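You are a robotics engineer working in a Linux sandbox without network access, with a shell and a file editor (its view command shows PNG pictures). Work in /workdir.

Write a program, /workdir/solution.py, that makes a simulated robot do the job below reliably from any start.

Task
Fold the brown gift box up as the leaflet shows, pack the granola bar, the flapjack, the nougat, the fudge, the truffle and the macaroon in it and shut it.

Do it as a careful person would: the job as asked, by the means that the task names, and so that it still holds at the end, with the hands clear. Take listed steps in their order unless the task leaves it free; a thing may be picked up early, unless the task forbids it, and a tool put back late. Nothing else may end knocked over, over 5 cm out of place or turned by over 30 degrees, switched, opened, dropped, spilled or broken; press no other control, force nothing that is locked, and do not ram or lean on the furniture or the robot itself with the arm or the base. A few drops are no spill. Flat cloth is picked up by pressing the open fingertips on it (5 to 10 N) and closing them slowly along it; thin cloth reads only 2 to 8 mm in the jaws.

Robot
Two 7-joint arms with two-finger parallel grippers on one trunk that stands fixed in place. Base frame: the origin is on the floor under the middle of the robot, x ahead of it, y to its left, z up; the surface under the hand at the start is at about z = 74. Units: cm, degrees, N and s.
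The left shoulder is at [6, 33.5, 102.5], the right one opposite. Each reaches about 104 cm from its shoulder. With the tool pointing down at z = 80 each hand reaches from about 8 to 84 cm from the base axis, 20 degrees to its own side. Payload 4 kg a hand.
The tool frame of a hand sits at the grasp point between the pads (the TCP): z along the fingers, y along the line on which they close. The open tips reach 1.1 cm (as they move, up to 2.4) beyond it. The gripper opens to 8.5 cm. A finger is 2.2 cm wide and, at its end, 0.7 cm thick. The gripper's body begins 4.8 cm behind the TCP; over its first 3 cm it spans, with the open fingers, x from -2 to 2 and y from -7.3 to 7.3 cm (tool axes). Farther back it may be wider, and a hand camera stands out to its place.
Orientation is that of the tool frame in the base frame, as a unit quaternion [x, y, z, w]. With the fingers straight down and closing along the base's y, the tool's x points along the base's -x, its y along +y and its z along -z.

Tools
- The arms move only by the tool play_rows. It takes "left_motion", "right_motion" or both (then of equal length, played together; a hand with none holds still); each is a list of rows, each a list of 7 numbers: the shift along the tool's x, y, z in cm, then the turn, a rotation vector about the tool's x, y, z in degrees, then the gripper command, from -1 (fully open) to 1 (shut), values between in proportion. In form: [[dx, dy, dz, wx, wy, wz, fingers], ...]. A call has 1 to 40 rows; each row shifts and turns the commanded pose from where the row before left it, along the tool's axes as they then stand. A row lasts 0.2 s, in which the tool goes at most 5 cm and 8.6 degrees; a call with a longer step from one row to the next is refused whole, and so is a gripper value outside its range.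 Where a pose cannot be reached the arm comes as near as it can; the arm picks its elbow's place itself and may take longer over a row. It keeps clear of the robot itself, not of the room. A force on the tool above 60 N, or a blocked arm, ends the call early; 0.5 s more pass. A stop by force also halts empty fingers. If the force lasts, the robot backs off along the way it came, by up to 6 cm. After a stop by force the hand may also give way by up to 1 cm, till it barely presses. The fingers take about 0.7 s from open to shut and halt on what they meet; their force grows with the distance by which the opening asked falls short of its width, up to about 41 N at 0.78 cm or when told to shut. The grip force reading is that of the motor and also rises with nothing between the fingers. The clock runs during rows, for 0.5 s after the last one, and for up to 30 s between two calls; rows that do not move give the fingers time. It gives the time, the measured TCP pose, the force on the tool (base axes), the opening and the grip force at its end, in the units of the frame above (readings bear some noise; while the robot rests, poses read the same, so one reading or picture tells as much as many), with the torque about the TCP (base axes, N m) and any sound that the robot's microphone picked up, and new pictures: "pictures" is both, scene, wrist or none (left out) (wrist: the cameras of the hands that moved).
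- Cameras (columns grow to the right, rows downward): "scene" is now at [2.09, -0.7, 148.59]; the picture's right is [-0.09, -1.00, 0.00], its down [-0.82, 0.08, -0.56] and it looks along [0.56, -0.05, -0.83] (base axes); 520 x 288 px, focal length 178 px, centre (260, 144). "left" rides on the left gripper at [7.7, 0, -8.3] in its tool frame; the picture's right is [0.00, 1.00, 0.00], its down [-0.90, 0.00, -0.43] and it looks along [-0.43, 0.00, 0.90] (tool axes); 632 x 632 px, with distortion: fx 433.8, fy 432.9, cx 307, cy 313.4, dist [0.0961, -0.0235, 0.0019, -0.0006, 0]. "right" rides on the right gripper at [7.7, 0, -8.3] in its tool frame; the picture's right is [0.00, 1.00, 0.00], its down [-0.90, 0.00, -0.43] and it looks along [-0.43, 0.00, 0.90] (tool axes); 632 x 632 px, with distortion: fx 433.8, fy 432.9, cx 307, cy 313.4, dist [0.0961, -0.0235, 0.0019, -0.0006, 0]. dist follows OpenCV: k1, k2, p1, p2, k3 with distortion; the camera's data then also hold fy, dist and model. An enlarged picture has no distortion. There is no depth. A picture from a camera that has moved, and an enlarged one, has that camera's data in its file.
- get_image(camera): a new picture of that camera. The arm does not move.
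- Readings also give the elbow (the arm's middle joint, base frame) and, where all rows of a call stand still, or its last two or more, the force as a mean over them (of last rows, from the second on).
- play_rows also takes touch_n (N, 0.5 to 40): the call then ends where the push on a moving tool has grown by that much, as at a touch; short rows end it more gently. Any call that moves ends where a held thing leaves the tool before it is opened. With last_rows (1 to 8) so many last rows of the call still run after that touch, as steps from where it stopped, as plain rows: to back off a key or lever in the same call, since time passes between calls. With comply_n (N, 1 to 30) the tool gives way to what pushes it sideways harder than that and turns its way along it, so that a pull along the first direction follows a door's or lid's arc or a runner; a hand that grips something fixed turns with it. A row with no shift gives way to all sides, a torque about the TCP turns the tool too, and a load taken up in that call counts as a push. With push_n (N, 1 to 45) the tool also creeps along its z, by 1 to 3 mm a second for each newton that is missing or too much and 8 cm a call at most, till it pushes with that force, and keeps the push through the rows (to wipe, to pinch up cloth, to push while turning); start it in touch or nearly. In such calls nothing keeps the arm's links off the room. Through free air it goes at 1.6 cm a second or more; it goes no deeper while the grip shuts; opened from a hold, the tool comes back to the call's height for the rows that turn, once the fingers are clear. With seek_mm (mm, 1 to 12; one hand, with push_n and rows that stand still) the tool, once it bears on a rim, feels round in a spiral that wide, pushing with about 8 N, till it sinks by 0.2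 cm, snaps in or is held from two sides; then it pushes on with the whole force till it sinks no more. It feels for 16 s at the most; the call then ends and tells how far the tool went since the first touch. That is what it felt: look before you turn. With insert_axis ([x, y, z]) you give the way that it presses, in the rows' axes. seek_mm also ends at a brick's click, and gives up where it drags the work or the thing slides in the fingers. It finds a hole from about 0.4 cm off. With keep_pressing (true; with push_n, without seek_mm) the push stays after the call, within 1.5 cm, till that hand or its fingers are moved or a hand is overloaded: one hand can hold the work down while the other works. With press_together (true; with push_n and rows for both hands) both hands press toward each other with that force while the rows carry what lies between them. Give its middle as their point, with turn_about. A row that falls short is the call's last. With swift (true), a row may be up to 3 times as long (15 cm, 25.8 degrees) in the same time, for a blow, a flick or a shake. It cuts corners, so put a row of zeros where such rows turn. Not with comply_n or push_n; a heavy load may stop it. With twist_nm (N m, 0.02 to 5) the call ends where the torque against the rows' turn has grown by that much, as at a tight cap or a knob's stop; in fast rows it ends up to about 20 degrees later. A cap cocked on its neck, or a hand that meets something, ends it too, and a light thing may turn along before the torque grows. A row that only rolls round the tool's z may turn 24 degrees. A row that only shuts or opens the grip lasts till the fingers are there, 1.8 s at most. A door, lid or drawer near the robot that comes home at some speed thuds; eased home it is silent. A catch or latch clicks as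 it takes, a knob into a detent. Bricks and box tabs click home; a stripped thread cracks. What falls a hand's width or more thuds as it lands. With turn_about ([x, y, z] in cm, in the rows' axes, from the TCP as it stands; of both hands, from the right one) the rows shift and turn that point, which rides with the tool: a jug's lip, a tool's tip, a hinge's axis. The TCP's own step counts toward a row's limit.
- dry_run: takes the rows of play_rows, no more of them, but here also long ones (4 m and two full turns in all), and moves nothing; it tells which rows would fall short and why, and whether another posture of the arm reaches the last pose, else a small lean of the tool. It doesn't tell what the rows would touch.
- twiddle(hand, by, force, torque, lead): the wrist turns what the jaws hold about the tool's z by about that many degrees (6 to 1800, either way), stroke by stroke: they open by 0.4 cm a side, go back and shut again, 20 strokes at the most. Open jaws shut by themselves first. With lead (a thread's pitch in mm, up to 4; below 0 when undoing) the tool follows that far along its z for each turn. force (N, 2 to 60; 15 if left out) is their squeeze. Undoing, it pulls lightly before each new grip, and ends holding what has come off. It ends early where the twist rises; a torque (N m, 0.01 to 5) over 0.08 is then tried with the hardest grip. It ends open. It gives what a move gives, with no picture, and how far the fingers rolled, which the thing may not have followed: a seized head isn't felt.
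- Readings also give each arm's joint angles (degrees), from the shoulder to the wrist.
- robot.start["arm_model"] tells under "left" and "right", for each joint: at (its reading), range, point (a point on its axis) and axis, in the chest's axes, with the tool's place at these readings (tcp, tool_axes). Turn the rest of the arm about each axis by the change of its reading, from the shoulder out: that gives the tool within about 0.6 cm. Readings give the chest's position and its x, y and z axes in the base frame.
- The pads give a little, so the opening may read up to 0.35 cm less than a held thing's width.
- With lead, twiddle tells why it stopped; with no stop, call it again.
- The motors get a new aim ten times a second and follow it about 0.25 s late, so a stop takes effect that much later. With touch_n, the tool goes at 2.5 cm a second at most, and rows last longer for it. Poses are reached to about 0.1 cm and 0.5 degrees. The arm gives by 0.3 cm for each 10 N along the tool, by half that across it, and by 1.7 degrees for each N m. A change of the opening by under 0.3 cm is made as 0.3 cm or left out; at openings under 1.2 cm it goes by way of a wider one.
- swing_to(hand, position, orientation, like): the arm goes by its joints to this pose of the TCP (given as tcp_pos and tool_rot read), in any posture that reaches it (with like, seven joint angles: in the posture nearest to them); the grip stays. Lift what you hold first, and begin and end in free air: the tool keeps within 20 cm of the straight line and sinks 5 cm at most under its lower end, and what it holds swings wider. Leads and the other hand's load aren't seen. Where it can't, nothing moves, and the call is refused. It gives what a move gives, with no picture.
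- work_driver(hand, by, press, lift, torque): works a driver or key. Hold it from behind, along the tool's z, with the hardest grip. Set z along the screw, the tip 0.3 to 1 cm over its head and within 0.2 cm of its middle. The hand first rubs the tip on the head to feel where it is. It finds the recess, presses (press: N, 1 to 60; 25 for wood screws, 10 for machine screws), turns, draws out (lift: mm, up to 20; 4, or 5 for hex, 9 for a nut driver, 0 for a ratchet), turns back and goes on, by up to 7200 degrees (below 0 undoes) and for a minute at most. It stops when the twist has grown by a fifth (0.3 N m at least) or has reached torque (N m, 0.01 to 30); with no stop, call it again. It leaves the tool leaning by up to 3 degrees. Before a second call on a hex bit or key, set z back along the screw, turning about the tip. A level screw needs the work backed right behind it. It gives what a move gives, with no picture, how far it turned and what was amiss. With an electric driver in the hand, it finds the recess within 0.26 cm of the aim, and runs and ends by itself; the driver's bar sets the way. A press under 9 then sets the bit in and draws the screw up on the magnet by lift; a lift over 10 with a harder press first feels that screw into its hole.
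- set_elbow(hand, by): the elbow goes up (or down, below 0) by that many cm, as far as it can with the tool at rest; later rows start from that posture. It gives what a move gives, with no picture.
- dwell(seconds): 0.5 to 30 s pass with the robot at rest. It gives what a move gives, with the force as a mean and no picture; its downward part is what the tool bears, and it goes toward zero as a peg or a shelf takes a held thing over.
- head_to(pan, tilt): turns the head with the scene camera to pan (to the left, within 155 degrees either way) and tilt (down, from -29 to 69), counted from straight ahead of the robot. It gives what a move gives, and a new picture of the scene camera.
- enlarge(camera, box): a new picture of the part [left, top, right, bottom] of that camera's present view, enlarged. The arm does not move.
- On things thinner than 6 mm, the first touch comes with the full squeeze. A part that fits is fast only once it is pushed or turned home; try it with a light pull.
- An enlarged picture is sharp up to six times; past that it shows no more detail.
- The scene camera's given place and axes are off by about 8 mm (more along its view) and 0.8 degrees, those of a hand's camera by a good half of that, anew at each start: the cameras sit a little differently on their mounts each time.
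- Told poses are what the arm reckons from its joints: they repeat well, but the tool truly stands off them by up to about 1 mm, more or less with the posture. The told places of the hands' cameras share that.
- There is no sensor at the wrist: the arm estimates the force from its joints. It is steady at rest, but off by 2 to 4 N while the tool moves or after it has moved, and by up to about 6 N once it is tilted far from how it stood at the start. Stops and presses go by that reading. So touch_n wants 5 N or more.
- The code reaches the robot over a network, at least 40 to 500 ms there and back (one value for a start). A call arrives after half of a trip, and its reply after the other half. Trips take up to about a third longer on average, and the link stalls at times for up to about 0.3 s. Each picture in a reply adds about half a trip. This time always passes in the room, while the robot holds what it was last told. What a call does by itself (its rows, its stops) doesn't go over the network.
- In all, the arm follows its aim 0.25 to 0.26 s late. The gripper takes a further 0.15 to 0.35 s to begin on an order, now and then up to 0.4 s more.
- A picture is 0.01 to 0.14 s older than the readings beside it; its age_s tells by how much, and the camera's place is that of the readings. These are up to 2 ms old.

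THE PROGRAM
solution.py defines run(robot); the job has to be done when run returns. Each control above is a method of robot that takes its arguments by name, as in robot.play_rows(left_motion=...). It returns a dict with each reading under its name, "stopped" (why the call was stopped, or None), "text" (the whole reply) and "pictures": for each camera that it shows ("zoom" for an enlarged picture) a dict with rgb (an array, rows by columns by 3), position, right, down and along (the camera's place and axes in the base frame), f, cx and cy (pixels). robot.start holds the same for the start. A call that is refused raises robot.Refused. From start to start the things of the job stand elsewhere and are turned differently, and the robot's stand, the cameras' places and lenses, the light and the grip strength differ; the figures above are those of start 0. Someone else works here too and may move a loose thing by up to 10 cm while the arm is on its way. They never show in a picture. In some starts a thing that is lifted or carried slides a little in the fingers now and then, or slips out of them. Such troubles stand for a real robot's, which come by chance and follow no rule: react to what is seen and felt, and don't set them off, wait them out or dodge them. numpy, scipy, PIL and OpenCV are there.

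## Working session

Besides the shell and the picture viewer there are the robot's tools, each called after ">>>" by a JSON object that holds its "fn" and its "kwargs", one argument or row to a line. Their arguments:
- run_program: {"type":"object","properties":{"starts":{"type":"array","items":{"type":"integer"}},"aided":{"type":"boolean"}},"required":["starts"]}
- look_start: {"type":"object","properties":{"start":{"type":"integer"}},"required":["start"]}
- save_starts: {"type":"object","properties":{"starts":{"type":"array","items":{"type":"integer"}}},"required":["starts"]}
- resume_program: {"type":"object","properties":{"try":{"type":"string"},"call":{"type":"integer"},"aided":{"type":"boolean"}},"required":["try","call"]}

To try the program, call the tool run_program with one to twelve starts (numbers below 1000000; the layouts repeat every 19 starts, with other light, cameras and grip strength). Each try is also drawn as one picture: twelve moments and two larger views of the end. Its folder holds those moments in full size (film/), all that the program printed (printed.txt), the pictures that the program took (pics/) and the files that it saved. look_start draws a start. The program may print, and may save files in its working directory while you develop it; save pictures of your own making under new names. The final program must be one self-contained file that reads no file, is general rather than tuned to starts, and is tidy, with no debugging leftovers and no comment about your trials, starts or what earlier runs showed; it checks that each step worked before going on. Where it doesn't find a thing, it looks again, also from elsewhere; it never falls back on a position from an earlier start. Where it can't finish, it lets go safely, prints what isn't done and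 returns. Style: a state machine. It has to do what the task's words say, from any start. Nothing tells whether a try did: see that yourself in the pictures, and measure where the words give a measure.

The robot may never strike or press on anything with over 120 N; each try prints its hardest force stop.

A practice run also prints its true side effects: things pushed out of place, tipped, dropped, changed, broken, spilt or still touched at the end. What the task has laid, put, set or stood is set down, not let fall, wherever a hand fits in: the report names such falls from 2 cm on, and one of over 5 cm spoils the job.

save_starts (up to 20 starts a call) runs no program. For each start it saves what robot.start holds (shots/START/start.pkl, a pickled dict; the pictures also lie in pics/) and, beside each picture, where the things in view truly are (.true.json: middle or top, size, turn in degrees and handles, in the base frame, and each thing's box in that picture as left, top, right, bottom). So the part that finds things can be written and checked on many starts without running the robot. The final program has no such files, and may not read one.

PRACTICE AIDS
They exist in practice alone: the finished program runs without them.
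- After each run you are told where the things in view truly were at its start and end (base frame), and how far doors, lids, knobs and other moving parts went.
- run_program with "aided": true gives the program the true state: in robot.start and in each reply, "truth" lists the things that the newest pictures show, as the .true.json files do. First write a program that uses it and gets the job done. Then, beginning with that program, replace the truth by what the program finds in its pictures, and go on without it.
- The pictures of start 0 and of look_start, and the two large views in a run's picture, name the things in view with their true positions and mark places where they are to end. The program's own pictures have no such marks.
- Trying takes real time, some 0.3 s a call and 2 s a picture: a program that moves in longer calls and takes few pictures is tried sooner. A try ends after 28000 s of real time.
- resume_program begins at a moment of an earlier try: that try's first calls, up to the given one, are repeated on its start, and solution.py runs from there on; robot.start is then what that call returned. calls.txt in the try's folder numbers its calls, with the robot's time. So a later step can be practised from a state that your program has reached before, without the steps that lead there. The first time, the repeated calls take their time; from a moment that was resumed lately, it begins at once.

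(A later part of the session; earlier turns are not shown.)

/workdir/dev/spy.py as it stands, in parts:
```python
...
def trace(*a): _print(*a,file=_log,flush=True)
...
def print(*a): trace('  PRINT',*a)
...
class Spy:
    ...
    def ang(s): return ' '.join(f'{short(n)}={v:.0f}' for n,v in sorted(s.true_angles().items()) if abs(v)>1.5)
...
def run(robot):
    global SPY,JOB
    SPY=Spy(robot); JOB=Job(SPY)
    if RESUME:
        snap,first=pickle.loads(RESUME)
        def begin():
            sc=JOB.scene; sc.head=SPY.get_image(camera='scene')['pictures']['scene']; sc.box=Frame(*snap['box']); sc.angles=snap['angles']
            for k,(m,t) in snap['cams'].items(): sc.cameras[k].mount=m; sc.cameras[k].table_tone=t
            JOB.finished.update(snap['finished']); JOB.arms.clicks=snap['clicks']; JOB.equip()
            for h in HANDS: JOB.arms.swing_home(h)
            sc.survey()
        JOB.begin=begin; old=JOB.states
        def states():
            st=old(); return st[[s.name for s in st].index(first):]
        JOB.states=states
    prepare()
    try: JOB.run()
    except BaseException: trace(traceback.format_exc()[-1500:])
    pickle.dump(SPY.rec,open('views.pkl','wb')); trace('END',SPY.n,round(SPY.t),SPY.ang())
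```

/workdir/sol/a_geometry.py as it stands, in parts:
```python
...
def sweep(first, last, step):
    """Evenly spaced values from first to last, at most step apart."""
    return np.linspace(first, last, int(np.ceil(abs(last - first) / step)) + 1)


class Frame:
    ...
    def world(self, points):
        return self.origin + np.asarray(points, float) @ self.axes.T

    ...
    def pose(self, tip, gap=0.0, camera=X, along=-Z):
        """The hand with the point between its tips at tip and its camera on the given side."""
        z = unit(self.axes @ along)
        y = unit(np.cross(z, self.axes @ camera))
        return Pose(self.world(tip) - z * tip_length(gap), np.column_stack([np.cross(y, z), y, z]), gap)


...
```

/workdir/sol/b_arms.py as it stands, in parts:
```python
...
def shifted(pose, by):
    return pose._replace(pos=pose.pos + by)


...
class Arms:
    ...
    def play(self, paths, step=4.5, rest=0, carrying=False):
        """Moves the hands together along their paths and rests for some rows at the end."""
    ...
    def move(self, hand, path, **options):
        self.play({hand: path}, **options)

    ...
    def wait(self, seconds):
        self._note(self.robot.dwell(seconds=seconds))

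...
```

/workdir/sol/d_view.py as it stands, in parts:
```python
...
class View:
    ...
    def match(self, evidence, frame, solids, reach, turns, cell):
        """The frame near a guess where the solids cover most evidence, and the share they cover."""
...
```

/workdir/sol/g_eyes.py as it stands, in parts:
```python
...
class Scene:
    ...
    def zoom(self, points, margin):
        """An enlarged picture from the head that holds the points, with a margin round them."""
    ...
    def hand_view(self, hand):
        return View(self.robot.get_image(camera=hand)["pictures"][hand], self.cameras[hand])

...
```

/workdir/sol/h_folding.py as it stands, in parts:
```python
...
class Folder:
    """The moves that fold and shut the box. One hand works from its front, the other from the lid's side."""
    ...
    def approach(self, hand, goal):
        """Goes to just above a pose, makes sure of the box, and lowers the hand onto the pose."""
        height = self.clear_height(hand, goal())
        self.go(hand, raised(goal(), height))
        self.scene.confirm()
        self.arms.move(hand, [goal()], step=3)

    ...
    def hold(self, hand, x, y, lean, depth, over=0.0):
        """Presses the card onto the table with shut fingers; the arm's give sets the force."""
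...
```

```bash
cd /workdir && sed -n 69,100p dev/t1.py; for r in 021 022 023; do for d in runs/${r}_*; do echo == $d; cat $d/log.txt | grep -v "^ *$" | tail -32 | cut -c1-200; done; done
```

```text
    def jaw(s,e,r,z,gap=0.,lean=0,x=0.):
        """inner finger's inner tip edge at distance r from the box middle along e; the other finger is farther out"""
        along=leaning(e,lean); across=unit(e-along*(e@along))
        return s.box.pose(X*x+e*r+Z*z+across*gap/2,along,X,gap)
    def lift_chain(s,h,out,L,top,press=.5):
        a=s.arms; e=X; hinge=out*8.15
        def two(ra,za,rb,zb):
            pa=hinge+out*ra+Z*za-e*2.65; pb=hinge+out*rb+Z*zb+e*2.65; u=unit(pb-pa)
            along=unit(-Z+u*u[2]); n=np.cross(u,along); n*=np.sign(n@out)
            return s.box.pose((pa+pb)/2+n*1.1,along,-n,4.)
        s.goto(h,two(L+.8,1.2,L+1.4,1.2),7)
        a.move(h,[two(L+.8,-.2,L+1.4,-.2),two(L-.4,-.2,L+.2,-.2)],step=.4,rest=1); s.rep(h,'edge')
        lag=a.lag(h)@s.box.axes; hinge=hinge+out*(lag@out-.33); z=lag[2]-.2; R=L-press
        a.move(h,[two(R,z-.1,R+.6,z-.1),two(R-.05,z+1.1,R+.55,z+.15)],step=.2,rest=1); s.rep(h,'A up')
        a.move(h,[two(R-.05,z+1.1,R-.05,z+.15),two(R+.5,z+1.1,R-.1,z+.15),two(R+.5,z+.15,R-.1,z+.15)],step=.2,rest=1); s.rep(h,'B in')
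        at=lambda r,zz: two(r,z+zz,r,z+zz)
        a.move(h,[at(L*cos_sin(t)[0]-np.interp(t,[25,50],[press,.3]),L*cos_sin(t)[1]-.9) for t in np.linspace(8,top,14)],rest=3); s.rep(h,'lifted')
        return at
    def front_up(s):
        a=s.arms; h=s.F; s.box=s.robot.frame()
        s.hold(s.K,0,3.5,lean=45 if s.K=='left' else 0,depth=1.7); L=10.15
        at=s.lift_chain(h,-Y,L,48)
        a.move(h,[at(L*cos_sin(t)[0]+d,L*cos_sin(t)[1]-.9) for t,d in ((40,0),(30,.3),(20,1),(20,2.5))],step=1.5); s.rep(h,'off')
        at=lambda r,z: s.jaw(-Y,8.15+1.4+r,z,0)
        a.move(h,glide(h,a.aim[h],at(12,2))+[at(L*cos_sin(t)[0],L*cos_sin(t)[1]-1.6) for t in range(20,91,7)]); s.rep(h,'up')
    def roll(s):
        a=s.arms; h=s.F
        a.move(h,[s.jaw(-Y,r,z) for r,z in ((7.5,8.3),(6.3,7.5),(5.4,6.5),(4.8,5.5))],step=.6); s.rep(h,'roll')
        for i,(r,z) in enumerate(((4.6,4.5),(4.6,3.6),(4.8,2.8),(5.1,2.1),(5.5,1.6),(6.0,1.2),(6.5,1.1),(7,1.1),(7.5,1.1))):
            a.move(h,[s.jaw(-Y,r,z)],step=.3,rest=1); s.rep(h,'roll')
        s.zoom((0,-6,3),9)
        a.move(h,[s.jaw(-Y,5,2),s.jaw(-Y,4.5,4),s.jaw(-Y,4.5,11)],step=1,rest=4); s.rep(h,'open'); s.zoom((0,-6,3),9)
== runs/021_start13
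B in tip [-14.72  -4.23   0.31] lag [-0.04 -0.11  0.11] F [-0.25 -1.89  1.  ] op 4.02 elb -15 #14 t=43 rbe=-39 rs=93 box [36.9, -3.4, 74.1] 1.0 0
over tip [-6.73 -4.07  1.04] lag [-0.06 -0.06  0.04] F [-0.21 -0.49 -2.  ] op 4.02 elb -18 #16 t=55 rbe=-39 rs=93 box [36.9, -3.4, 74.1] 1.0 0
rest tip [-12.54  -4.19   5.95] lag [ 0.   -0.19  0.05] F [ 2.26 -1.46 -2.1 ] op 4.02 elb -21 #17 t=57 rbe=-39 rs=93 box [36.9, -3.4, 74.1] 1.0 0
ear tip [-5.84 -5.32  1.81] lag [-0.04 -0.08  0.01] F [ 0.14 -2.5  -2.  ] op 0.0 elb -20 #20 t=68 rbe=-39 rs=93 box [36.9, -3.4, 74.1] 1.0 0
rest tip [ -6.29 -10.94   1.83] lag [ 0.02 -0.08  0.03] F [ 0.08 -1.    0.9 ] op 0.0 elb -23 #21 t=70 rbe=-39 rs=93 box [36.9, -3.4, 74.1] 1.0 0
ear tip [ 5.72 -5.31  1.85] lag [-0.08 -0.07  0.05] F [ 0.57 -1.41  0.1 ] op 0.0 elb -22 #24 t=82 rbe=-39 rfe=151 rs=87 box [36.9, -3.4, 74.1] 1.0 0
rest tip [  6.26 -10.96   1.78] lag [-0.05 -0.1  -0.02] F [ 0.97 -1.42 -1.4 ] op 0.0 elb -25 #25 t=83 rbe=-39 rfe=88 rs=87 box [36.9, -3.4, 74.1] 1.0 0
hold tip [ 0.03 -6.05  0.24] lag [ 0.02 -0.04  0.94] F [-3.32 -5.32 18.2 ] op 0.0 elb -21 #29 t=92 rfe=88 rs=87 box [36.9, -3.3, 74.1] 1.0 0
ear tip [-5.79  5.17  1.72] lag [-0.   -0.06 -0.08] F [ 0.3  -0.01 -0.2 ] op 0.0 elb -21 #32 t=103 rfe=88 rs=87 box [37.0, -3.3, 74.1] 1.0 0
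rest tip [-6.36 10.84  1.78] lag [-0.06 -0.02 -0.02] F [-0.6   0.01  0.6 ] op 0.0 elb -21 #33 t=105 rfe=88 rs=87 box [37.0, -3.3, 74.1] 1.0 0
ear tip [5.74 5.2  1.74] lag [-0.07 -0.04 -0.06] F [-0.69  0.62  0.2 ] op 0.0 elb -21 #36 t=116 lfe=1 rbe=-7 rfe=88 rs=58 box [36.3, -3.5, 74.1] 6.0 0
rest tip [ 6.29 10.76  1.75] lag [-0.03 -0.09 -0.05] F [0.01 0.3  0.6 ] op 0.0 elb -21 #37 t=118 rbe=-7 rfe=88 rs=58 box [36.3, -3.5, 74.1] 6.0 0
hold tip [-0.02  3.49  0.6 ] lag [-0.03  0.02  1.51] F [-0.25  6.46 40.2 ] op 0.0 elb -30 #41 t=126 rbe=-7 rfe=88 rs=58 box [36.3, -3.5, 74.1] 6.0 0
edge tip [ -0.17 -19.61   0.06] lag [-0.05 -0.31  0.26] F [ 0.4  -6.98  4.9 ] op 4.02 elb -33 #43 t=132 rbe=-7 rs=58 box [36.3, -3.5, 74.1] 6.0 0
A up tip [ -0.27 -19.51   0.72] lag [-0.14 -0.37  0.03] F [ 1.66 -8.41  0.  ] op 4.02 elb -37 #44 t=134 fw=5 iw=2 rbe=-7 rs=58 wt=3 box [36.3, -3.5, 74.1] 6.0 0
B in tip [  0.1  -19.49   0.29] lag [-0.02 -0.41  0.08] F [ 2.6 -8.   0.3] op 4.02 elb -35 #45 t=136 fw=5 iw=3 rbe=-7 rs=58 wt=3 box [36.3, -3.5, 74.1] 6.0 0
lifted tip [ -0.06 -15.78   6.86] lag [-0.05 -0.07  0.16] F [-1.38 -3.68 -1.9 ] op 4.02 elb -35 #46 t=140 fw=40 iw=9 rbe=-7 rfe=88 rs=58 wt=10 box [36.3, -3.5, 74.1] 6.0 0
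off tip [ -0.04 -21.36   2.73] lag [-0.04 -0.09  0.1 ] F [-0.69  0.17 -0.9 ] op 4.02 elb -37 #47 t=142 fw=17 iw=1 rbe=-7 rs=58 wt=1 box [36.3, -3.5, 74.1] 6.0 0
up tip [-0.12 -9.61  8.63] lag [-0.13 -0.05  0.08] F [ 1.14 -2.63 -1.8 ] op 0.0 elb -26 #48 t=147 fw=17 iw=1 rbe=-7 rfe=88 rs=58 wt=1 box [36.3, -3.5, 74.1] 6.0 0
roll tip [-0.11 -4.89  5.55] lag [-0.11 -0.09  0.05] F [ 0.6  -1.97  0.6 ] op 0.0 elb -22 #49 t=150 fw=17 iw=1 rbe=-7 rfe=88 rs=58 wt=1 box [36.3, -3.5, 74.1] 6.0 0
roll tip [-0.05 -4.62  4.62] lag [-0.06 -0.02  0.12] F [ 0.93 -2.71  0.3 ] op 0.0 elb -21 #50 t=152 fw=17 iw=1 rbe=-7 rfe=88 rs=58 wt=1 box [36.3, -3.5, 74.1] 6.0 0
roll tip [-0.04 -4.62  3.71] lag [-0.05 -0.02  0.11] F [ 1.04 -1.61  0.1 ] op 0.0 elb -20 #51 t=153 fw=17 iw=1 rbe=-7 rfe=88 rs=58 wt=1 box [36.3, -3.5, 74.1] 6.0 0
roll tip [-0.07 -4.92  2.85] lag [-0.08 -0.12  0.05] F [ 0.16 -1.42 -0.9 ] op 0.0 elb -20 #52 t=155 fw=17 iw=1 rbe=-7 rfe=88 rs=58 wt=1 box [36.3, -3.5, 74.1] 6.0 0
roll tip [-0.06 -5.14  2.18] lag [-0.07 -0.04  0.08] F [-0.22 -2.19 -0.5 ] op 0.0 elb -20 #53 t=156 fw=17 iw=1 rbe=-7 rfe=88 rs=58 wt=1 box [36.3, -3.5, 74.1] 6.0 0
roll tip [-0.13 -5.55  1.72] lag [-0.13 -0.05  0.12] F [-0.33 -1.27 -0.1 ] op 0.0 elb -20 #54 t=157 fw=17 iw=1 rbe=-7 rfe=88 rs=58 wt=1 box [36.3, -3.5, 74.1] 6.0 0
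roll tip [-0.11 -6.06  1.32] lag [-0.11 -0.06  0.12] F [-0.7  -1.94 -0.1 ] op 0.0 elb -20 #55 t=159 fw=17 iw=1 rbe=-7 rfe=88 rs=58 wt=1 box [36.3, -3.5, 74.1] 6.0 0
roll tip [-0.02 -6.58  1.19] lag [-0.02 -0.08  0.09] F [-0.11 -1.09  0.9 ] op 0.0 elb -20 #56 t=160 fw=17 iw=1 lfe=1 rbe=-7 rfe=88 rs=58 wt=1 box [36.3, -3.5, 74.1] 6.0 0
roll tip [-0.07 -7.05  1.25] lag [-0.07 -0.04  0.15] F [ 0.11 -1.92 -0.4 ] op 0.0 elb -21 #57 t=161 fw=17 iw=1 lfe=1 rbe=-7 rfe=88 rs=58 wt=1 box [36.3, -3.5, 74.1] 6.0 0
roll tip [-0.07 -7.54  1.22] lag [-0.07 -0.04  0.12] F [-0.16 -1.59 -2.  ] op 0.0 elb -21 #58 t=162 fw=17 iw=1 lfe=1 rbe=-7 rfe=88 rs=58 wt=1 box [36.3, -3.5, 74.1] 6.0 0
zoom #59 t=162 fw=17 iw=1 lfe=1 rbe=-7 rfe=88 rs=58 wt=1 box [36.3, -3.5, 74.1] 6.0 0
open tip [-0.08 -4.54 11.08] lag [-0.09 -0.04  0.08] F [ 1.04 -1.61 -0.2 ] op 0.0 elb -24 #60 t=166 fw=17 rbe=-7 rfe=88 rs=58 wt=1 box [36.3, -3.5, 74.1] 6.0 0
zoom #61 t=166 fw=17 rbe=-7 rfe=88 rs=58 wt=1 box [36.3, -3.5, 74.1] 6.0 0
== runs/021_start9
B in tip [-14.53  -4.3    0.03] lag [-0.49 -0.18 -0.14] F [-6.82 -1.39 -3.3 ] op 3.99 elb -16 #14 t=46 ls=6 rbe=-13 rs=86 box [39.8, -2.9, 74.1] 2.0 0
over tip [-6.39 -3.97  1.93] lag [-0.18  0.04  0.34] F [-4.51 -0.53  8.5 ] op 4.03 elb -19 #16 t=58 lbe=-48 lfe=-48 ls=152 rbe=-13 rs=86 box [39.9, -2.9, 74.1] 2.0 0
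rest tip [-11.97  -4.04   5.87] lag [-0.1  -0.03 -0.  ] F [ 0.78 -1.51 -1.5 ] op 3.99 elb -21 #17 t=61 lbe=-24 lfe=-24 ls=89 rbe=-13 rs=86 box [39.9, -2.9, 74.1] 2.0 0
ear tip [-5.92 -5.23  1.71] lag [-0.11  0.01 -0.09] F [ 0.68 -0.52  0.4 ] op 0.0 elb -20 #20 t=73 lbe=-24 lfe=153 ls=86 rbe=-13 rs=86 box [39.9, -2.9, 74.1] 2.0 0
rest tip [ -6.44 -10.87   1.75] lag [-0.13 -0.01 -0.05] F [-0.46 -1.99 -0.5 ] op 0.0 elb -24 #21 t=75 lfe=90 ls=85 rbe=-13 rs=86 box [39.9, -2.9, 74.1] 2.0 0
ear tip [ 5.66 -5.27  1.74] lag [-0.15 -0.03 -0.06] F [-1.14 -1.37  0.6 ] op 0.0 elb -22 #24 t=88 lfe=90 ls=85 rbe=-13 rfe=149 rs=82 box [39.9, -2.9, 74.1] 2.0 0
rest tip [  6.22 -10.83   1.72] lag [-0.09  0.02 -0.08] F [-0.23 -1.09  0.8 ] op 0.0 elb -25 #25 t=90 lfe=90 ls=85 rfe=87 rs=82 box [39.9, -2.9, 74.1] 2.0 0
hold tip [-0.04 -6.02  0.21] lag [-0.05 -0.02  0.91] F [-3.91 -3.69 22.8 ] op 0.0 elb -21 #29 t=99 lfe=90 ls=85 rfe=87 rs=82 box [39.9, -2.9, 74.1] 2.0 0
ear tip [-5.8   5.2   1.83] lag [ 0.   -0.04  0.03] F [-0.27  1.01 -0.5 ] op 0.0 elb -21 #32 t=111 lbe=151 lfe=90 ls=85 rfe=87 box [39.9, -2.9, 74.1] 2.0 0
rest tip [-6.3  10.78  1.85] lag [ 0.01 -0.07  0.05] F [-0.38  0.81 -0.6 ] op 0.0 elb -21 #33 t=113 lbe=89 lfe=90 ls=84 rfe=87 box [39.9, -2.9, 74.1] 2.0 0
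ear tip [5.78 5.24 1.83] lag [-0.02  0.01  0.03] F [-1.27  0.94 -1.2 ] op 0.0 elb -21 #36 t=126 lfe=90 rbe=149 rfe=87 rs=84 box [39.9, -2.9, 74.1] 2.0 0
rest tip [ 6.25 10.86  1.87] lag [-0.05  0.01  0.07] F [ 0.87 -1.03 -2.2 ] op 0.0 elb -21 #37 t=128 lfe=90 ls=84 rbe=87 rfe=87 box [39.9, -2.9, 74.1] 2.0 0
hold tip [0.01 3.44 0.62] lag [ 0.01 -0.04  1.54] F [-0.98  7.13 33.2 ] op 0.0 elb -29 #41 t=137 lbe=88 lfe=90 ls=84 rbe=87 rfe=87 rs=83 box [39.9, -2.9, 74.1] 2.0 0
edge tip [ -0.22 -19.67   0.  ] lag [-0.09 -0.37  0.2 ] F [-1.81 -6.95  7.7 ] op 4.03 elb -33 #43 t=144 lbe=88 ls=84 rbe=87 rs=83 box [39.9, -2.9, 74.1] 2.0 0
A up tip [ -0.29 -19.57   0.5 ] lag [-0.17 -0.37 -0.12] F [-0.99 -9.57  0.8 ] op 3.96 elb -37 #44 t=146 fw=3 iw=2 lbe=88 ls=84 rbe=87 rs=83 wt=2 box [39.9, -2.9, 74.1] 2.0 0
B in tip [  0.   -19.59   0.04] lag [-0.1  -0.45 -0.11] F [-0.23 -7.4   0.3 ] op 3.99 elb -35 #45 t=148 fw=4 iw=2 lbe=88 ls=84 rbe=87 rs=83 wt=2 box [39.9, -2.9, 74.1] 2.0 0
lifted tip [ -0.09 -15.88   6.61] lag [-0.09 -0.12 -0.03] F [ 0.4  -3.41 -1.1 ] op 3.99 elb -35 #46 t=152 fw=39 iw=10 lbe=88 ls=84 rbe=87 rs=83 wt=12 box [39.9, -2.9, 74.1] 2.0 0
off tip [ -0.06 -21.34   2.55] lag [-0.06 -0.02 -0.02] F [ 0.18 -0.61  0.8 ] op 3.99 elb -37 #47 t=155 fw=16 iw=1 lbe=88 ls=84 rbe=87 rs=83 wt=1 box [39.9, -2.9, 74.1] 2.0 0
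up tip [-0.13 -9.52  8.6 ] lag [-0.13  0.03  0.05] F [-0.66 -2.08  0.9 ] op 0.0 elb -25 #48 t=160 fw=74 iw=9 lbe=88 lfe=90 ls=84 rbe=87 wt=24 box [39.9, -2.9, 74.1] 2.0 0
roll tip [-0.07 -5.01  5.71] lag [-0.08 -0.2   0.21] F [ 0.53 -5.42  4.6 ] op 0.0 elb -21 #49 t=164 fw=91 iw=25 lbe=88 lfe=102 rbe=87 rfe=99 wt=57 box [39.9, -2.9, 74.1] 2.0 0
roll tip [-0.05 -4.62  4.93] lag [-0.06 -0.01  0.43] F [-0.04 -4.7   8.8 ] op 0.0 elb -21 #50 t=166 fw=91 iw=45 lbe=88 lfe=100 rbe=87 rfe=98 wt=54 box [39.9, -2.9, 74.1] 2.0 0
roll tip [-0.05 -4.49  3.8 ] lag [-0.06  0.11  0.2 ] F [-0.01 -0.4   5.2 ] op 0.0 elb -20 #51 t=168 fw=91 iw=59 lbe=88 lfe=95 rbe=87 rfe=94 wt=60 box [39.9, -2.9, 74.1] 2.0 0
roll tip [-0.03 -4.56  3.04] lag [-0.04  0.23  0.24] F [0.11 0.4  5.1 ] op 0.0 elb -20 #52 t=169 fw=91 iw=70 lbe=88 lfe=94 rbe=87 rfe=94 wt=62 box [39.9, -2.9, 74.1] 2.0 0
roll tip [ 0.01 -4.78  2.32] lag [0.   0.32 0.22] F [0.65 1.48 4.5 ] op 0.0 elb -20 #53 t=171 fw=88 iw=71 lbe=88 lfe=89 rbe=87 rfe=89 wt=73 box [39.9, -2.9, 74.1] 2.0 0
roll tip [-0.02 -5.16  1.76] lag [-0.04  0.33  0.16] F [1.96 2.04 4.  ] op 0.0 elb -20 #54 t=173 fw=88 iw=80 lbe=88 lfe=89 rbe=87 rfe=89 wt=75 box [39.9, -2.9, 74.1] 2.0 0
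roll tip [-0.03 -5.63  1.41] lag [-0.04  0.36  0.21] F [0.7  3.38 4.2 ] op 0.0 elb -20 #55 t=174 fw=89 iw=90 lbe=88 lfe=90 rbe=87 rfe=90 wt=77 box [39.9, -2.9, 74.1] 2.0 0
roll tip [-0.06 -5.71  1.35] lag [-0.08  0.77  0.25] F [-0.23  8.91  5.3 ] op 0.0 elb -20 #56 t=176 fw=89 iw=91 lbe=88 lfe=90 rbe=87 rfe=90 wt=77 box [39.9, -2.9, 74.1] 2.0 0
roll tip [-0.05 -5.88  1.37] lag [-0.07  1.08  0.27] F [ 1.03 13.97  4.4 ] op 0.0 elb -20 #57 t=177 fw=89 iw=93 lbe=88 lfe=90 rbe=87 rfe=90 wt=76 box [39.9, -3.1, 74.1] 2.0 0
roll tip [-0.04 -6.13  1.45] lag [-0.06  1.32  0.35] F [-0.05 17.81  4.  ] op 0.0 elb -21 #58 t=179 fw=89 iw=96 lbe=88 lfe=90 rbe=87 rfe=90 wt=75 box [39.9, -3.3, 74.1] 2.0 0
zoom #59 t=179 fw=89 iw=97 lbe=88 lfe=90 rbe=87 rfe=90 wt=74 box [39.9, -3.3, 74.1] 2.0 0
open tip [-0.1  -4.56 11.05] lag [-0.11 -0.06  0.05] F [-0.81 -0.38 -0.1 ] op 0.0 elb -23 #60 t=184 fw=52 iw=55 lbe=88 ls=88 rbe=87 rs=87 wt=44 box [39.9, -3.3, 74.1] 2.0 0
zoom #61 t=184 fw=52 iw=55 lbe=88 ls=88 rbe=87 rs=87 wt=44 box [39.9, -3.3, 74.1] 2.0 0
== runs/022_start9
roll tip [-0.12 -5.78  1.38] lag [-0.13  0.69 -0.12] F [ 1.66  8.25 -2.7 ] op 0.0 elb -20 #1 t=177 fw=89 iw=95 lbe=88 lfe=90 rbe=87 rfe=90 wt=75 box [39.9, -3.0, 74.1] 2.0 0
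roll tip [-0.15 -5.95  1.72] lag [-0.17  0.53 -0.08] F [ 0.59  6.08 -2.1 ] op 0.0 elb -20 #2 t=179 fw=89 iw=98 lbe=88 lfe=90 rbe=87 rfe=90 wt=73 box [39.9, -3.0, 74.1] 2.0 0
roll tip [-0.17 -6.    1.84] lag [-0.19  0.77 -0.16] F [ 0.31  9.8  -3.2 ] op 0.0 elb -21 #3 t=180 fw=89 iw=99 lbe=88 lfe=90 rbe=87 rfe=90 wt=73 box [39.9, -3.0, 74.1] 2.0 0
roll tip [-0.18 -6.19  1.99] lag [-0.2   0.97 -0.01] F [ 0.32 13.5  -2.6 ] op 0.0 elb -21 #4 t=182 fw=89 iw=102 lbe=88 lfe=90 rbe=87 rfe=90 wt=71 box [39.9, -3.2, 74.1] 2.0 0
roll tip [-0.17 -6.49  2.01] lag [-0.19  1.07  0.01] F [ 0.19 15.5  -2.4 ] op 0.0 elb -21 #5 t=183 fw=90 iw=108 lbe=88 lfe=90 rbe=87 rfe=90 wt=70 box [39.9, -3.3, 74.1] 2.0 0
roll tip [-0.2  -6.65  2.05] lag [-0.21  1.31  0.05] F [ 0.29 18.9  -2.8 ] op 0.0 elb -21 #6 t=185 fw=90 iw=109 lbe=88 lfe=90 rbe=87 rfe=90 wt=69 box [39.9, -3.4, 74.1] 2.0 0
roll tip [-0.16 -6.75  2.05] lag [-0.18  1.61  0.25] F [-0.87 23.34  2.2 ] op 0.0 elb -21 #7 t=186 fw=90 iw=109 lbe=88 lfe=90 rbe=87 rfe=90 wt=70 box [39.9, -3.5, 74.1] 2.0 0
roll tip [-0.13 -6.89  2.05] lag [-0.16  1.87  0.45] F [-2.26 26.88  5.5 ] op 0.0 elb -21 #8 t=188 fw=90 iw=109 lbe=88 lfe=90 rbe=87 rfe=90 wt=70 box [39.9, -3.7, 74.1] 2.0 0
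roll tip [-0.12 -7.03  2.06] lag [-0.14  2.13  0.66] F [-1.82 31.07  8.4 ] op 0.0 elb -21 #9 t=189 fw=90 iw=108 lbe=88 lfe=90 rbe=87 rfe=90 wt=71 box [39.9, -3.8, 74.1] 2.0 0
zoom #11 t=189 fw=90 iw=107 lbe=88 lfe=90 rbe=87 rfe=90 wt=72 box [39.9, -3.8, 74.1] 2.0 0
open tip [-0.16 -4.5  11.02] lag [-0.16  0.    0.02] F [-0.51 -0.38 -1.3 ] op 0.0 elb -23 #12 t=195 fw=90 iw=106 lbe=88 ls=88 rbe=87 rs=88 wt=73 box [39.9, -3.6, 74.1] 2.0 0
zoom #13 t=195 fw=90 iw=106 lbe=88 ls=88 rbe=87 rs=88 wt=73 box [39.9, -3.6, 74.1] 2.0 0
== runs/023_start9
top tip [ 0.08 -7.11  5.15] lag [ 0.07 -0.01  0.05] F [-0.41 -0.39  0.3 ] op 0.0 elb -23 #2 t=199 fw=90 iw=106 ls=88 rbe=87 rfe=90 rs=88 wt=73 box [39.9, -3.6, 74.1] 2.0 0
top tip [ 0.07 -7.    5.03] lag [0.05 0.1  0.23] F [-0.55  1.32  3.  ] op 0.0 elb -22 #3 t=200 fw=90 iw=106 ls=88 rbe=87 rfe=90 rs=88 wt=73 box [39.9, -3.6, 74.1] 2.0 0
top tip [ 0.05 -6.83  4.71] lag [0.06 0.26 0.21] F [-0.43  1.92  2.2 ] op 0.0 elb -22 #4 t=201 fw=90 iw=106 ls=88 rbe=87 rfe=90 rs=88 wt=73 box [39.9, -3.6, 74.1] 2.0 0
top tip [ 0.06 -6.78  4.65] lag [0.06 0.31 0.45] F [-1.51  2.46  7.3 ] op 0.0 elb -22 #5 t=203 fw=90 iw=104 ls=88 rbe=87 rfe=90 rs=88 wt=75 box [39.9, -3.6, 74.1] 2.0 0
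top tip [ 0.05 -6.76  4.6 ] lag [0.05 0.34 0.7 ] F [-3.01  2.51 12.8 ] op 0.0 elb -22 #6 t=204 fw=90 iw=99 ls=89 rbe=87 rfe=90 rs=89 wt=80 box [39.9, -3.6, 74.1] 2.0 0
   TEXT 7 heard: click, click
open tip [-0.02 -7.07  7.97] lag [-0.01  0.03 -0.03] F [-0.04 -1.   -1.3 ] op 0.0 elb -24 #8 t=213 fw=90 iw=98 ls=89 rbe=87 rfe=90 rs=89 wt=80 box [39.9, -3.6, 74.1] 2.0 0
zoom #10 t=213 fw=90 iw=98 lfe=90 ls=89 rbe=87 rfe=90 rs=89 wt=80 box [39.9, -3.6, 74.1] 2.0 0
4.9, -23.3, -7.5, 19.9]
left_elbow: [42.31, 47.99, 117.6]
right_tcp_pos: [40.14, -10.7, 84.37]
right_tool_rot: [1.0, 0.017, -0.002, 0.0]
right_wrist_force: [0.0, -1.0, -1.3]
right_mean force: [-0.01, -1.04, -0.78]
right_moment: [0.14, 0.05, -0.24]
right_opening: 0.0
right_finger_force: 18.6
right_joint angles: [28.0, 29.5, -6.6, 110.1, 4.7, 40.8, -35.5]
right_elbow: [24.49, -23.8, 139.1]
right joints allow a turn about the tool's z of: [210.0, -270.0]
chest position: [-0.05, -0.02, 102.46]
chest axes: [[1.0, 0.0, 0.0004], [0.0, 1.0, 0.0002], [-0.0004, -0.0002, 1.0]]
head pan, tilt: [4.0, 58.8]
```

```bash
cd /workdir
cat > dev/x1.py <<'E'
def prepare():
    def roll(self):
        def path(points): return [self.pose((0, -y, z)) for y, z in points]
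        def look():
            for sx in (1,-1):
                self.scene.zoom(self.scene.box.world([(7*sx,-7,4)]),3); trace('   look',SPY.n,SPY.ang())
        top=8.55
        self.hold(self.back, 0, 3.5, 45, 1.7)
        self.approach(self.front, lambda: self.pose((0, -21.5, 1.5)))
        rising = [(9.55 + (top + 1.6) * c, max(1.0, (top + 1.6) * s - 1.6)) for c, s in map(cos_sin, sweep(20, 90, 7))]
        self.arms.move(self.front, path(rising), step=1.5)
        self.arms.move(self.front, path(((9, 8.5), (7.5, 8.3), (6.3, 7.5), (5.4, 6.5), (4.8, 5.5))), step=0.6)
        look(); self.scene.hand_view(self.front); trace(SPY.ang())
        for p in ((4.6,4.5),(4.6,3.6)):
            self.arms.move(self.front, path([p]), step=0.15,rest=1); look(); self.scene.hand_view(self.front); trace(SPY.ang())
        self.scene.hand_view(self.back); trace(SPY.ang())
        raise SystemExit
    Folder.roll_front=roll
E
dev/mk 036_start12 169 "front wall" dev/x1.py
```

```text
(no output)
```

>>> {"fn": "resume_program", "kwargs": {
  "try": "036_start12",
  "call": 169,
  "aided": true
}}

```text
start 12: the program ran to its end; ended at 351 s after 27 calls; force stops 0; side effects: gift box inner is still touched; gift box is still touched; picture: runs/037_start12/film.png
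truly, at the start (base frame, cm): brown gift box middle [43.2, -8.3, 74.1], turned 155.0 degrees; granola bar middle [52.0, 19.6, 74.8], turned 159.0 degrees; brown gift box inside top [43.1, -8.5, 74.3], turned 155.0 degrees; flapjack middle [58.9, 12.0, 74.9], turned 46.0 degrees; nougat middle [69.4, -4.4, 75.0], turned -54.0 degrees; fudge middle [66.1, 12.3, 75.0], turned -3.0 degrees; truffle middle [67.5, -23.9, 75.1], turned -93.0 degrees; macaroon middle [63.3, -8.6, 75.1], turned 178.0 degrees; brown gift box inner wall middle [50.0, 6.2, 74.1], turned to 0.0 degrees (shut 90.0, open 0.0); brown gift box right front ear middle [37.8, 6.1, 74.1], turned to -0.0 degrees (shut 90.0, open 0.0); brown gift box wall top middle [48.9, 3.7, 74.1], turned to -0.0 degrees (shut 90.0, open 0.0); brown gift box front wall middle [47.7, 1.3, 74.1], turned to -0.0 degrees (shut 90.0, open 0.0); brown gift box left back ear middle [48.7, -22.5, 74.1], turned to 0.0 degrees (shut 90.0, open 0.0); brown gift box left lid wing middle [43.3, -31.5, 74.1], turned to 0.0 degrees (shut 90.0, open 0.0); brown gift box back wall middle [38.7, -17.9, 74.1], turned to -0.0 degrees (shut 90.0, open 0.0); brown gift box lid middle [34.4, -26.9, 74.1], turned to -0.0 degrees (shut 90.0, open 0.0)
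truly, at the end (base frame, cm): brown gift box middle [44.0, 0.2, 74.1], turned -179.0 degrees; granola bar middle [52.0, 21.7, 74.8], turned 162.0 degrees; brown gift box inside top [44.0, 0.0, 74.3], turned -179.0 degrees; flapjack middle [59.6, 12.7, 74.9], turned 37.0 degrees; nougat middle [69.4, -4.4, 75.0], turned -54.0 degrees; truffle middle [67.5, -23.9, 75.1], turned -93.0 degrees; macaroon middle [63.3, -8.6, 75.1], turned 178.0 degrees; brown gift box inner wall middle [43.9, 5.3, 79.0], turned to 42.5 degrees (shut 90.0, open 0.0); brown gift box wall top middle [43.9, 8.0, 79.1], turned to 55.1 degrees (shut 90.0, open 0.0); brown gift box back wall middle [44.2, -10.4, 74.1], turned to 0.0 degrees (shut 90.0, open 0.0); brown gift box front wall middle [43.9, 8.3, 76.6], turned to 91.5 degrees (shut 90.0, open 0.0); brown gift box right back ear middle [38.0, -7.8, 76.8], turned to 87.8 degrees (shut 90.0, open 0.0); brown gift box left back ear middle [50.3, -7.6, 76.8], turned to 87.5 degrees (shut 90.0, open 0.0); brown gift box right front ear middle [37.8, 7.1, 76.8], turned to 106.9 degrees (shut 90.0, open 0.0); brown gift box left front ear middle [49.9, 7.3, 76.8], turned to 105.9 degrees (shut 90.0, open 0.0); brown gift box right side middle [35.2, 0.1, 76.6], turned to 85.4 degrees (shut 90.0, open 0.0)
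truly, parts that move: brown gift box inner wall turns from 90 (shut) to 0 (open) degrees: 0 at the start, 0 to 42.5 on the way, 42.5 at the end; brown gift box right front ear turns from 90 (shut) to 0 (open) degrees: -0 at the start, -38.2 to 154.5 on the way, 106.9 at the end; brown gift box wall top turns from 90 (shut) to 0 (open) degrees: -0 at the start, -0 to 60.5 on the way, 55.1 at the end; brown gift box front wall turns from 90 (shut) to 0 (open) degrees: -0 at the start, -0 to 92.4 on the way, 91.5 at the end; brown gift box left back ear turns from 90 (shut) to 0 (open) degrees: 0 at the start, -27.9 to 150.3 on the way, 87.5 at the end; brown gift box left lid wing turns from 90 (shut) to 0 (open) degrees: 0 at the start, 0 to 0 on the way, 0 at the end; brown gift box back wall turns from 90 (shut) to 0 (open) degrees: -0 at the start, -0 to -0 on the way, 0 at the end; brown gift box lid turns from 90 (shut) to 0 (open) degrees: -0 at the start, -0 to -0 on the way, -0 at the end
```

```bash
cd /workdir; dev/pr; tail -4 runs/037_start12/moves.txt | cut -c1-250; ls runs/037_start12/*.png; cat dev/mont; cd runs/037_start12; ../../dev/mont 3 0.8 $(pwd)/v024.png $(pwd)/v025.png $(pwd)/v027.png
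```

```text
== /workdir/runs/037_start12
   see 5 [43.8  0.1  0.3] err [-0.12 -0.01 -0.34] fw=23 fs=83 ffe=94 fbe=88/88 ns=87 nfe=90 nbe=88/88 | things 5
#5 t=325 front wall
   look 16 fbe=88 ffe=107 fw=92 iw=17 nbe=88 nfe=108 wt=60
   look 17 fbe=88 ffe=107 fw=92 iw=17 nbe=88 nfe=108 wt=60
fbe=88 ffe=107 fw=92 iw=17 nbe=88 nfe=108 wt=60
   look 20 fbe=88 ffe=107 fw=92 iw=34 nbe=88 ns=84 wt=56
   look 21 fbe=88 ffe=107 fw=92 iw=34 nbe=88 nfe=108 wt=56
fbe=88 ffe=107 fw=92 iw=34 nbe=88 nfe=108 wt=56
   look 24 fbe=88 ffe=106 fw=92 iw=40 nbe=88 ns=85 wt=55
   look 25 fbe=88 ffe=106 fw=92 iw=41 nbe=88 nfe=107 wt=55
fbe=88 ffe=106 fw=92 iw=42 nbe=88 nfe=107 wt=55
fbe=88 ffe=106 fw=92 iw=42 nbe=88 nfe=107 wt=55
Traceback (most recent call last):
  File "solution.py", line 1230, in run
    try: JOB.run()
         ~~~~~~~^^
  File "solution.py", line 1124, in run
    self.attempt(State(making_room, None, lambda: self.folder.slide(place)) if place else state)
    ~~~~~~~~~~~~^^^^^^^^^^^^^^^^^^^^^^^^^^^^^^^^^^^^^^^^^^^^^^^^^^^^^^^^^^^^^^^^^^^^^^^^^^^^^^^^
  File "solution.py", line 1191, in g
    try: return old(self,*a,**k)
                ~~~^^^^^^^^^^^^^
  File "solution.py", line 1102, in attempt
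    state.work()
    ~~~~~~~~~~^^
  File "solution.py", line 1250, in roll
    raise SystemExit
SystemExit

END 27 350 fbe=88 ffe=106 fw=92 iw=42 nbe=88 nfe=107 wt=55
14 341 roll l [-0.1 -9.6  8.6] lag [-0.06 -0.03  0.01] F [-0. -2.  2.] 0.0 21 r [0.  3.5 0.7] lag [ 0.08 -0.05  1.59] F [-7.  8. 31.] 0.0 22 E -19 fbe=88 ffe=88 fw=83 iw=7 nbe=88 nfe=90 wt=8 
15 344 roll l [ 0.1 -5.1  5.9] lag [ 0.09 -0.25  0.41] F [-1. -6. 10.] 0.0 21 r [0.  3.5 0.7] lag [ 0.1  -0.06  1.59] F [-6.  8. 31.] 0.0 22 E -19 fbe=88 ffe=107 fw=92 iw=17 nbe=88 nfe=108 wt=60 
19 347 roll l [ 0.1 -4.9  5.4] lag [ 0.12 -0.31  0.85] F [-1. -8. 19.] 0.0 17 r [0.  3.5 0.7] lag [ 0.11 -0.06  1.59] F [-6.  8. 31.] 0.0 22 E -19 fbe=88 ffe=107 fw=92 iw=34 nbe=88 nfe=108 wt=55 
23 350 roll l [ 0.1 -4.9  5.1] lag [ 0.11 -0.34  1.53] F [ -5. -11.  32.] 0.0 17 r [0.1 3.5 0.7] lag [ 0.13 -0.05  1.59] F [-5.  8. 30.] 0.0 22 E -19 fbe=88 ffe=106 fw=92 iw=40 nbe=88 nfe=107 wt=55 
runs/037_start12/film.png
runs/037_start12/v004.png
runs/037_start12/v005.png
runs/037_start12/v007.png
runs/037_start12/v012.png
runs/037_start12/v016.png
runs/037_start12/v017.png
runs/037_start12/v018.png
runs/037_start12/v020.png
runs/037_start12/v021.png
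runs/037_start12/v022.png
runs/037_start12/v024.png
runs/037_start12/v025.png
runs/037_start12/v026.png
runs/037_start12/v027.png
#!/usr/bin/env python3
import sys,glob,cv2,numpy as np
# mont cols scale files...
import os; os.system("rm -f /workdir/tmp/a.png")
cols=int(sys.argv[1]); sc=float(sys.argv[2]); fs=sys.argv[3:]
ims=[]
for f in fs:
    im=cv2.imread(f); im=(255*(im/255)**0.75).astype(np.uint8)
    if ims: im=cv2.resize(im,ims[0].shape[1::-1],interpolation=cv2.INTER_AREA)
    else: im=cv2.resize(im,None,fx=sc,fy=sc,interpolation=cv2.INTER_AREA if sc<1 else cv2.INTER_CUBIC)
    cv2.putText(im,f.split('/')[-1][:-4],(3,12),0,0.4,(0,255,255),1); ims.append(im)
while len(ims)%cols: ims.append(ims[0]*0)
cv2.imwrite('/workdir/tmp/a.png',np.vstack([np.hstack(ims[i:i+cols]) for i in range(0,len(ims),cols)]))
```

View /workdir/tmp/a.png

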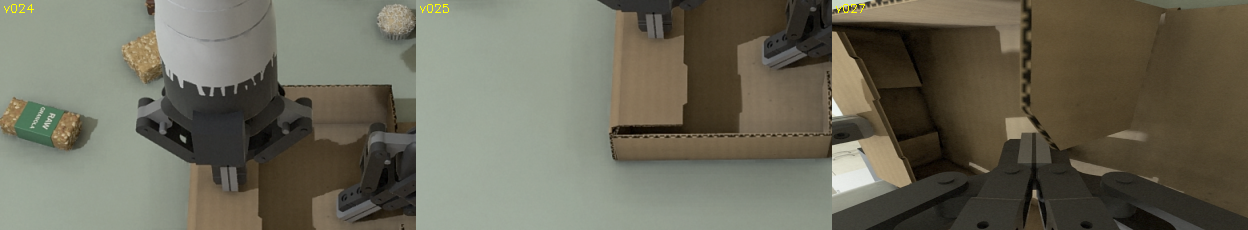

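```bash
cd /workdir
sed -i 's/except BaseException: trace(traceback.format_exc()\[-1500:\])/except SystemExit: pass\n    except BaseException: trace(traceback.format_exc()[-1500:])/' dev/spy.py
cat > dev/x1.py <<'E'
def prepare():
    def roll(self):
        def path(points): return [self.pose((0, -y, z)) for y, z in points]
        def look():
            self.scene.zoom(self.scene.box.world([(-4,-7,4)]),3); trace('   look',SPY.n,SPY.ang())
        top=8.55; arms=self.arms
        self.hold(self.back, 0, 3.5, 45, 1.7)
        self.approach(self.front, lambda: self.pose((0, -21.5, 1.5)))
        rising = [(9.55 + (top + 1.6) * c, max(1.0, (top + 1.6) * s - 1.6)) for c, s in map(cos_sin, sweep(20, 90, 7))]
        arms.move(self.front, path(rising), step=1.5)
        arms.move(self.front, path(((9,8.5),(7.5,8.3),(6.3,7.5),(5.2,6.7),(4.3,6.0))), step=0.6)
        for p in ((4.7,5.1),(5.0,4.2),(5.1,3.3),(5.2,2.4),(5.5,1.9),(6.2,1.8),(7.0,1.8)):
            arms.move(self.front, path([p]), step=0.2,rest=1)
        look()
        for p in ((7.4,2.3),(7.7,2.8),(7.7,3.2)):
            arms.play({self.front: path([p]),self.back:[shifted(arms.aim[self.back],self.scene.box.axes@Y*.3)]}, step=0.2,rest=1)
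        for p in ((7.6,2.4),(7.6,1.8),(7.6,1.3),(7.6,.9),(7.6,.5)):
            arms.move(self.front, path([p]), step=0.2,rest=1)
        look()
        arms.wait(2)
        arms.play({self.front: path([(4.2,2.2),(4.2,8)]),self.back:[shifted(arms.aim[self.back],self.scene.box.axes@Y*-.9)]}, step=.5,rest=1)
        look()
        raise SystemExit
    Folder.roll_front=roll
E
dev/mk 036_start12 169 "front wall" dev/x1.py
cat > dev/mv <<'E'
#!/usr/bin/env python3
# mv [rundir|start] from to [hand]  : compact moves
import sys,glob,re,os
a=sys.argv[1:]; last=sorted(os.listdir('/workdir/runs'))[-1]
d=a[0] if '_' in a[0] else (last if a[0]=='.' else last.split('_')[0]+'_start'+a[0])
lo,hi=int(a[1]),int(a[2]); hand=a[3] if len(a)>3 else None
for l in open(f'/workdir/runs/{d}/moves.txt'):
    m=re.match(r'\s*(?:confirm )?(\d+)',l)
    if not m or not lo<=int(m[1])<=hi: continue
    if hand: l=re.sub(r' [%s] \[[^]]*\] lag \[[^]]*\] F \[[^]]*\] \S+ \S+'%('r' if hand=='l' else 'l'),'',l)
    l=re.sub(r'\s+',' ',l).replace('[ ','[').replace(' ]',']').replace('. ',' ').replace('.]',']').replace('0.','.').replace(' lag ',' d').replace(' F ',' F')
    l=re.sub(r' [fn]be=\S+','',l) if len(a)<5 else l
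    print(l[:230])
E
sed -i "s/.replace('0\.','\.')//" dev/mv; chmod +x dev/mv
```

```text
(no output)
```

>>> {"fn": "resume_program", "kwargs": {
  "try": "036_start12",
  "call": 169,
  "aided": true
}}

```text
start 12: the program ran to its end; ended at 377 s after 35 calls; force stops 0; side effects: gift box is still touched; picture: runs/038_start12/film.png
truly, at the start (base frame, cm): brown gift box middle [43.2, -8.3, 74.1], turned 155.0 degrees; granola bar middle [52.0, 19.6, 74.8], turned 159.0 degrees; brown gift box inside top [43.1, -8.5, 74.3], turned 155.0 degrees; flapjack middle [58.9, 12.0, 74.9], turned 46.0 degrees; nougat middle [69.4, -4.4, 75.0], turned -54.0 degrees; fudge middle [66.1, 12.3, 75.0], turned -3.0 degrees; truffle middle [67.5, -23.9, 75.1], turned -93.0 degrees; macaroon middle [63.3, -8.6, 75.1], turned 178.0 degrees; brown gift box inner wall middle [50.0, 6.2, 74.1], turned to 0.0 degrees (shut 90.0, open 0.0); brown gift box right front ear middle [37.8, 6.1, 74.1], turned to -0.0 degrees (shut 90.0, open 0.0); brown gift box wall top middle [48.9, 3.7, 74.1], turned to -0.0 degrees (shut 90.0, open 0.0); brown gift box front wall middle [47.7, 1.3, 74.1], turned to -0.0 degrees (shut 90.0, open 0.0); brown gift box left back ear middle [48.7, -22.5, 74.1], turned to 0.0 degrees (shut 90.0, open 0.0); brown gift box left lid wing middle [43.3, -31.5, 74.1], turned to 0.0 degrees (shut 90.0, open 0.0); brown gift box back wall middle [38.7, -17.9, 74.1], turned to -0.0 degrees (shut 90.0, open 0.0); brown gift box lid middle [34.4, -26.9, 74.1], turned to -0.0 degrees (shut 90.0, open 0.0)
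truly, at the end (base frame, cm): brown gift box middle [44.0, 0.7, 74.1], turned -179.0 degrees; granola bar middle [52.0, 21.7, 74.8], turned 162.0 degrees; brown gift box inside top [44.0, 0.6, 74.3], turned -179.0 degrees; flapjack middle [59.6, 12.7, 74.9], turned 37.0 degrees; nougat middle [69.4, -4.4, 75.0], turned -54.0 degrees; truffle middle [67.5, -23.9, 75.1], turned -93.0 degrees; macaroon middle [63.3, -8.6, 75.1], turned 178.0 degrees; brown gift box back wall middle [44.2, -9.8, 74.2], turned to 0.4 degrees (shut 90.0, open 0.0); brown gift box right back ear middle [38.2, -7.3, 76.6], turned to 87.8 degrees (shut 90.0, open 0.0); brown gift box left back ear middle [50.3, -7.1, 76.7], turned to 87.5 degrees (shut 90.0, open 0.0); brown gift box inner wall middle [43.9, 9.9, 79.9], turned to 34.6 degrees (shut 90.0, open 0.0); brown gift box wall top middle [43.8, 11.9, 78.2], turned to 57.2 degrees (shut 90.0, open 0.0); brown gift box front wall middle [43.9, 10.4, 76.0], turned to 50.1 degrees (shut 90.0, open 0.0); brown gift box right side middle [35.3, 0.6, 76.6], turned to 88.1 degrees (shut 90.0, open 0.0); brown gift box right front ear middle [38.1, 8.5, 76.6], turned to 88.4 degrees (shut 90.0, open 0.0); brown gift box left side middle [52.8, 0.9, 76.6], turned to 86.6 degrees (shut 90.0, open 0.0)
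truly, parts that move: brown gift box inner wall turns from 90 (shut) to 0 (open) degrees: 0 at the start, 0 to 62.3 on the way, 34.6 at the end; brown gift box right front ear turns from 90 (shut) to 0 (open) degrees: -0 at the start, -0 to 110.1 on the way, 88.4 at the end; brown gift box wall top turns from 90 (shut) to 0 (open) degrees: -0 at the start, -0 to 97.8 on the way, 57.2 at the end; brown gift box front wall turns from 90 (shut) to 0 (open) degrees: -0 at the start, -0 to 92.6 on the way, 50.1 at the end; brown gift box left back ear turns from 90 (shut) to 0 (open) degrees: 0 at the start, 0 to 87.5 on the way, 87.5 at the end; brown gift box left lid wing turns from 90 (shut) to 0 (open) degrees: 0 at the start, 0 to 0 on the way, 0 at the end; brown gift box back wall turns from 90 (shut) to 0 (open) degrees: -0 at the start, -0 to 0.4 on the way, 0.4 at the end; brown gift box lid turns from 90 (shut) to 0 (open) degrees: -0 at the start, -0 to -0 on the way, -0 at the end
```

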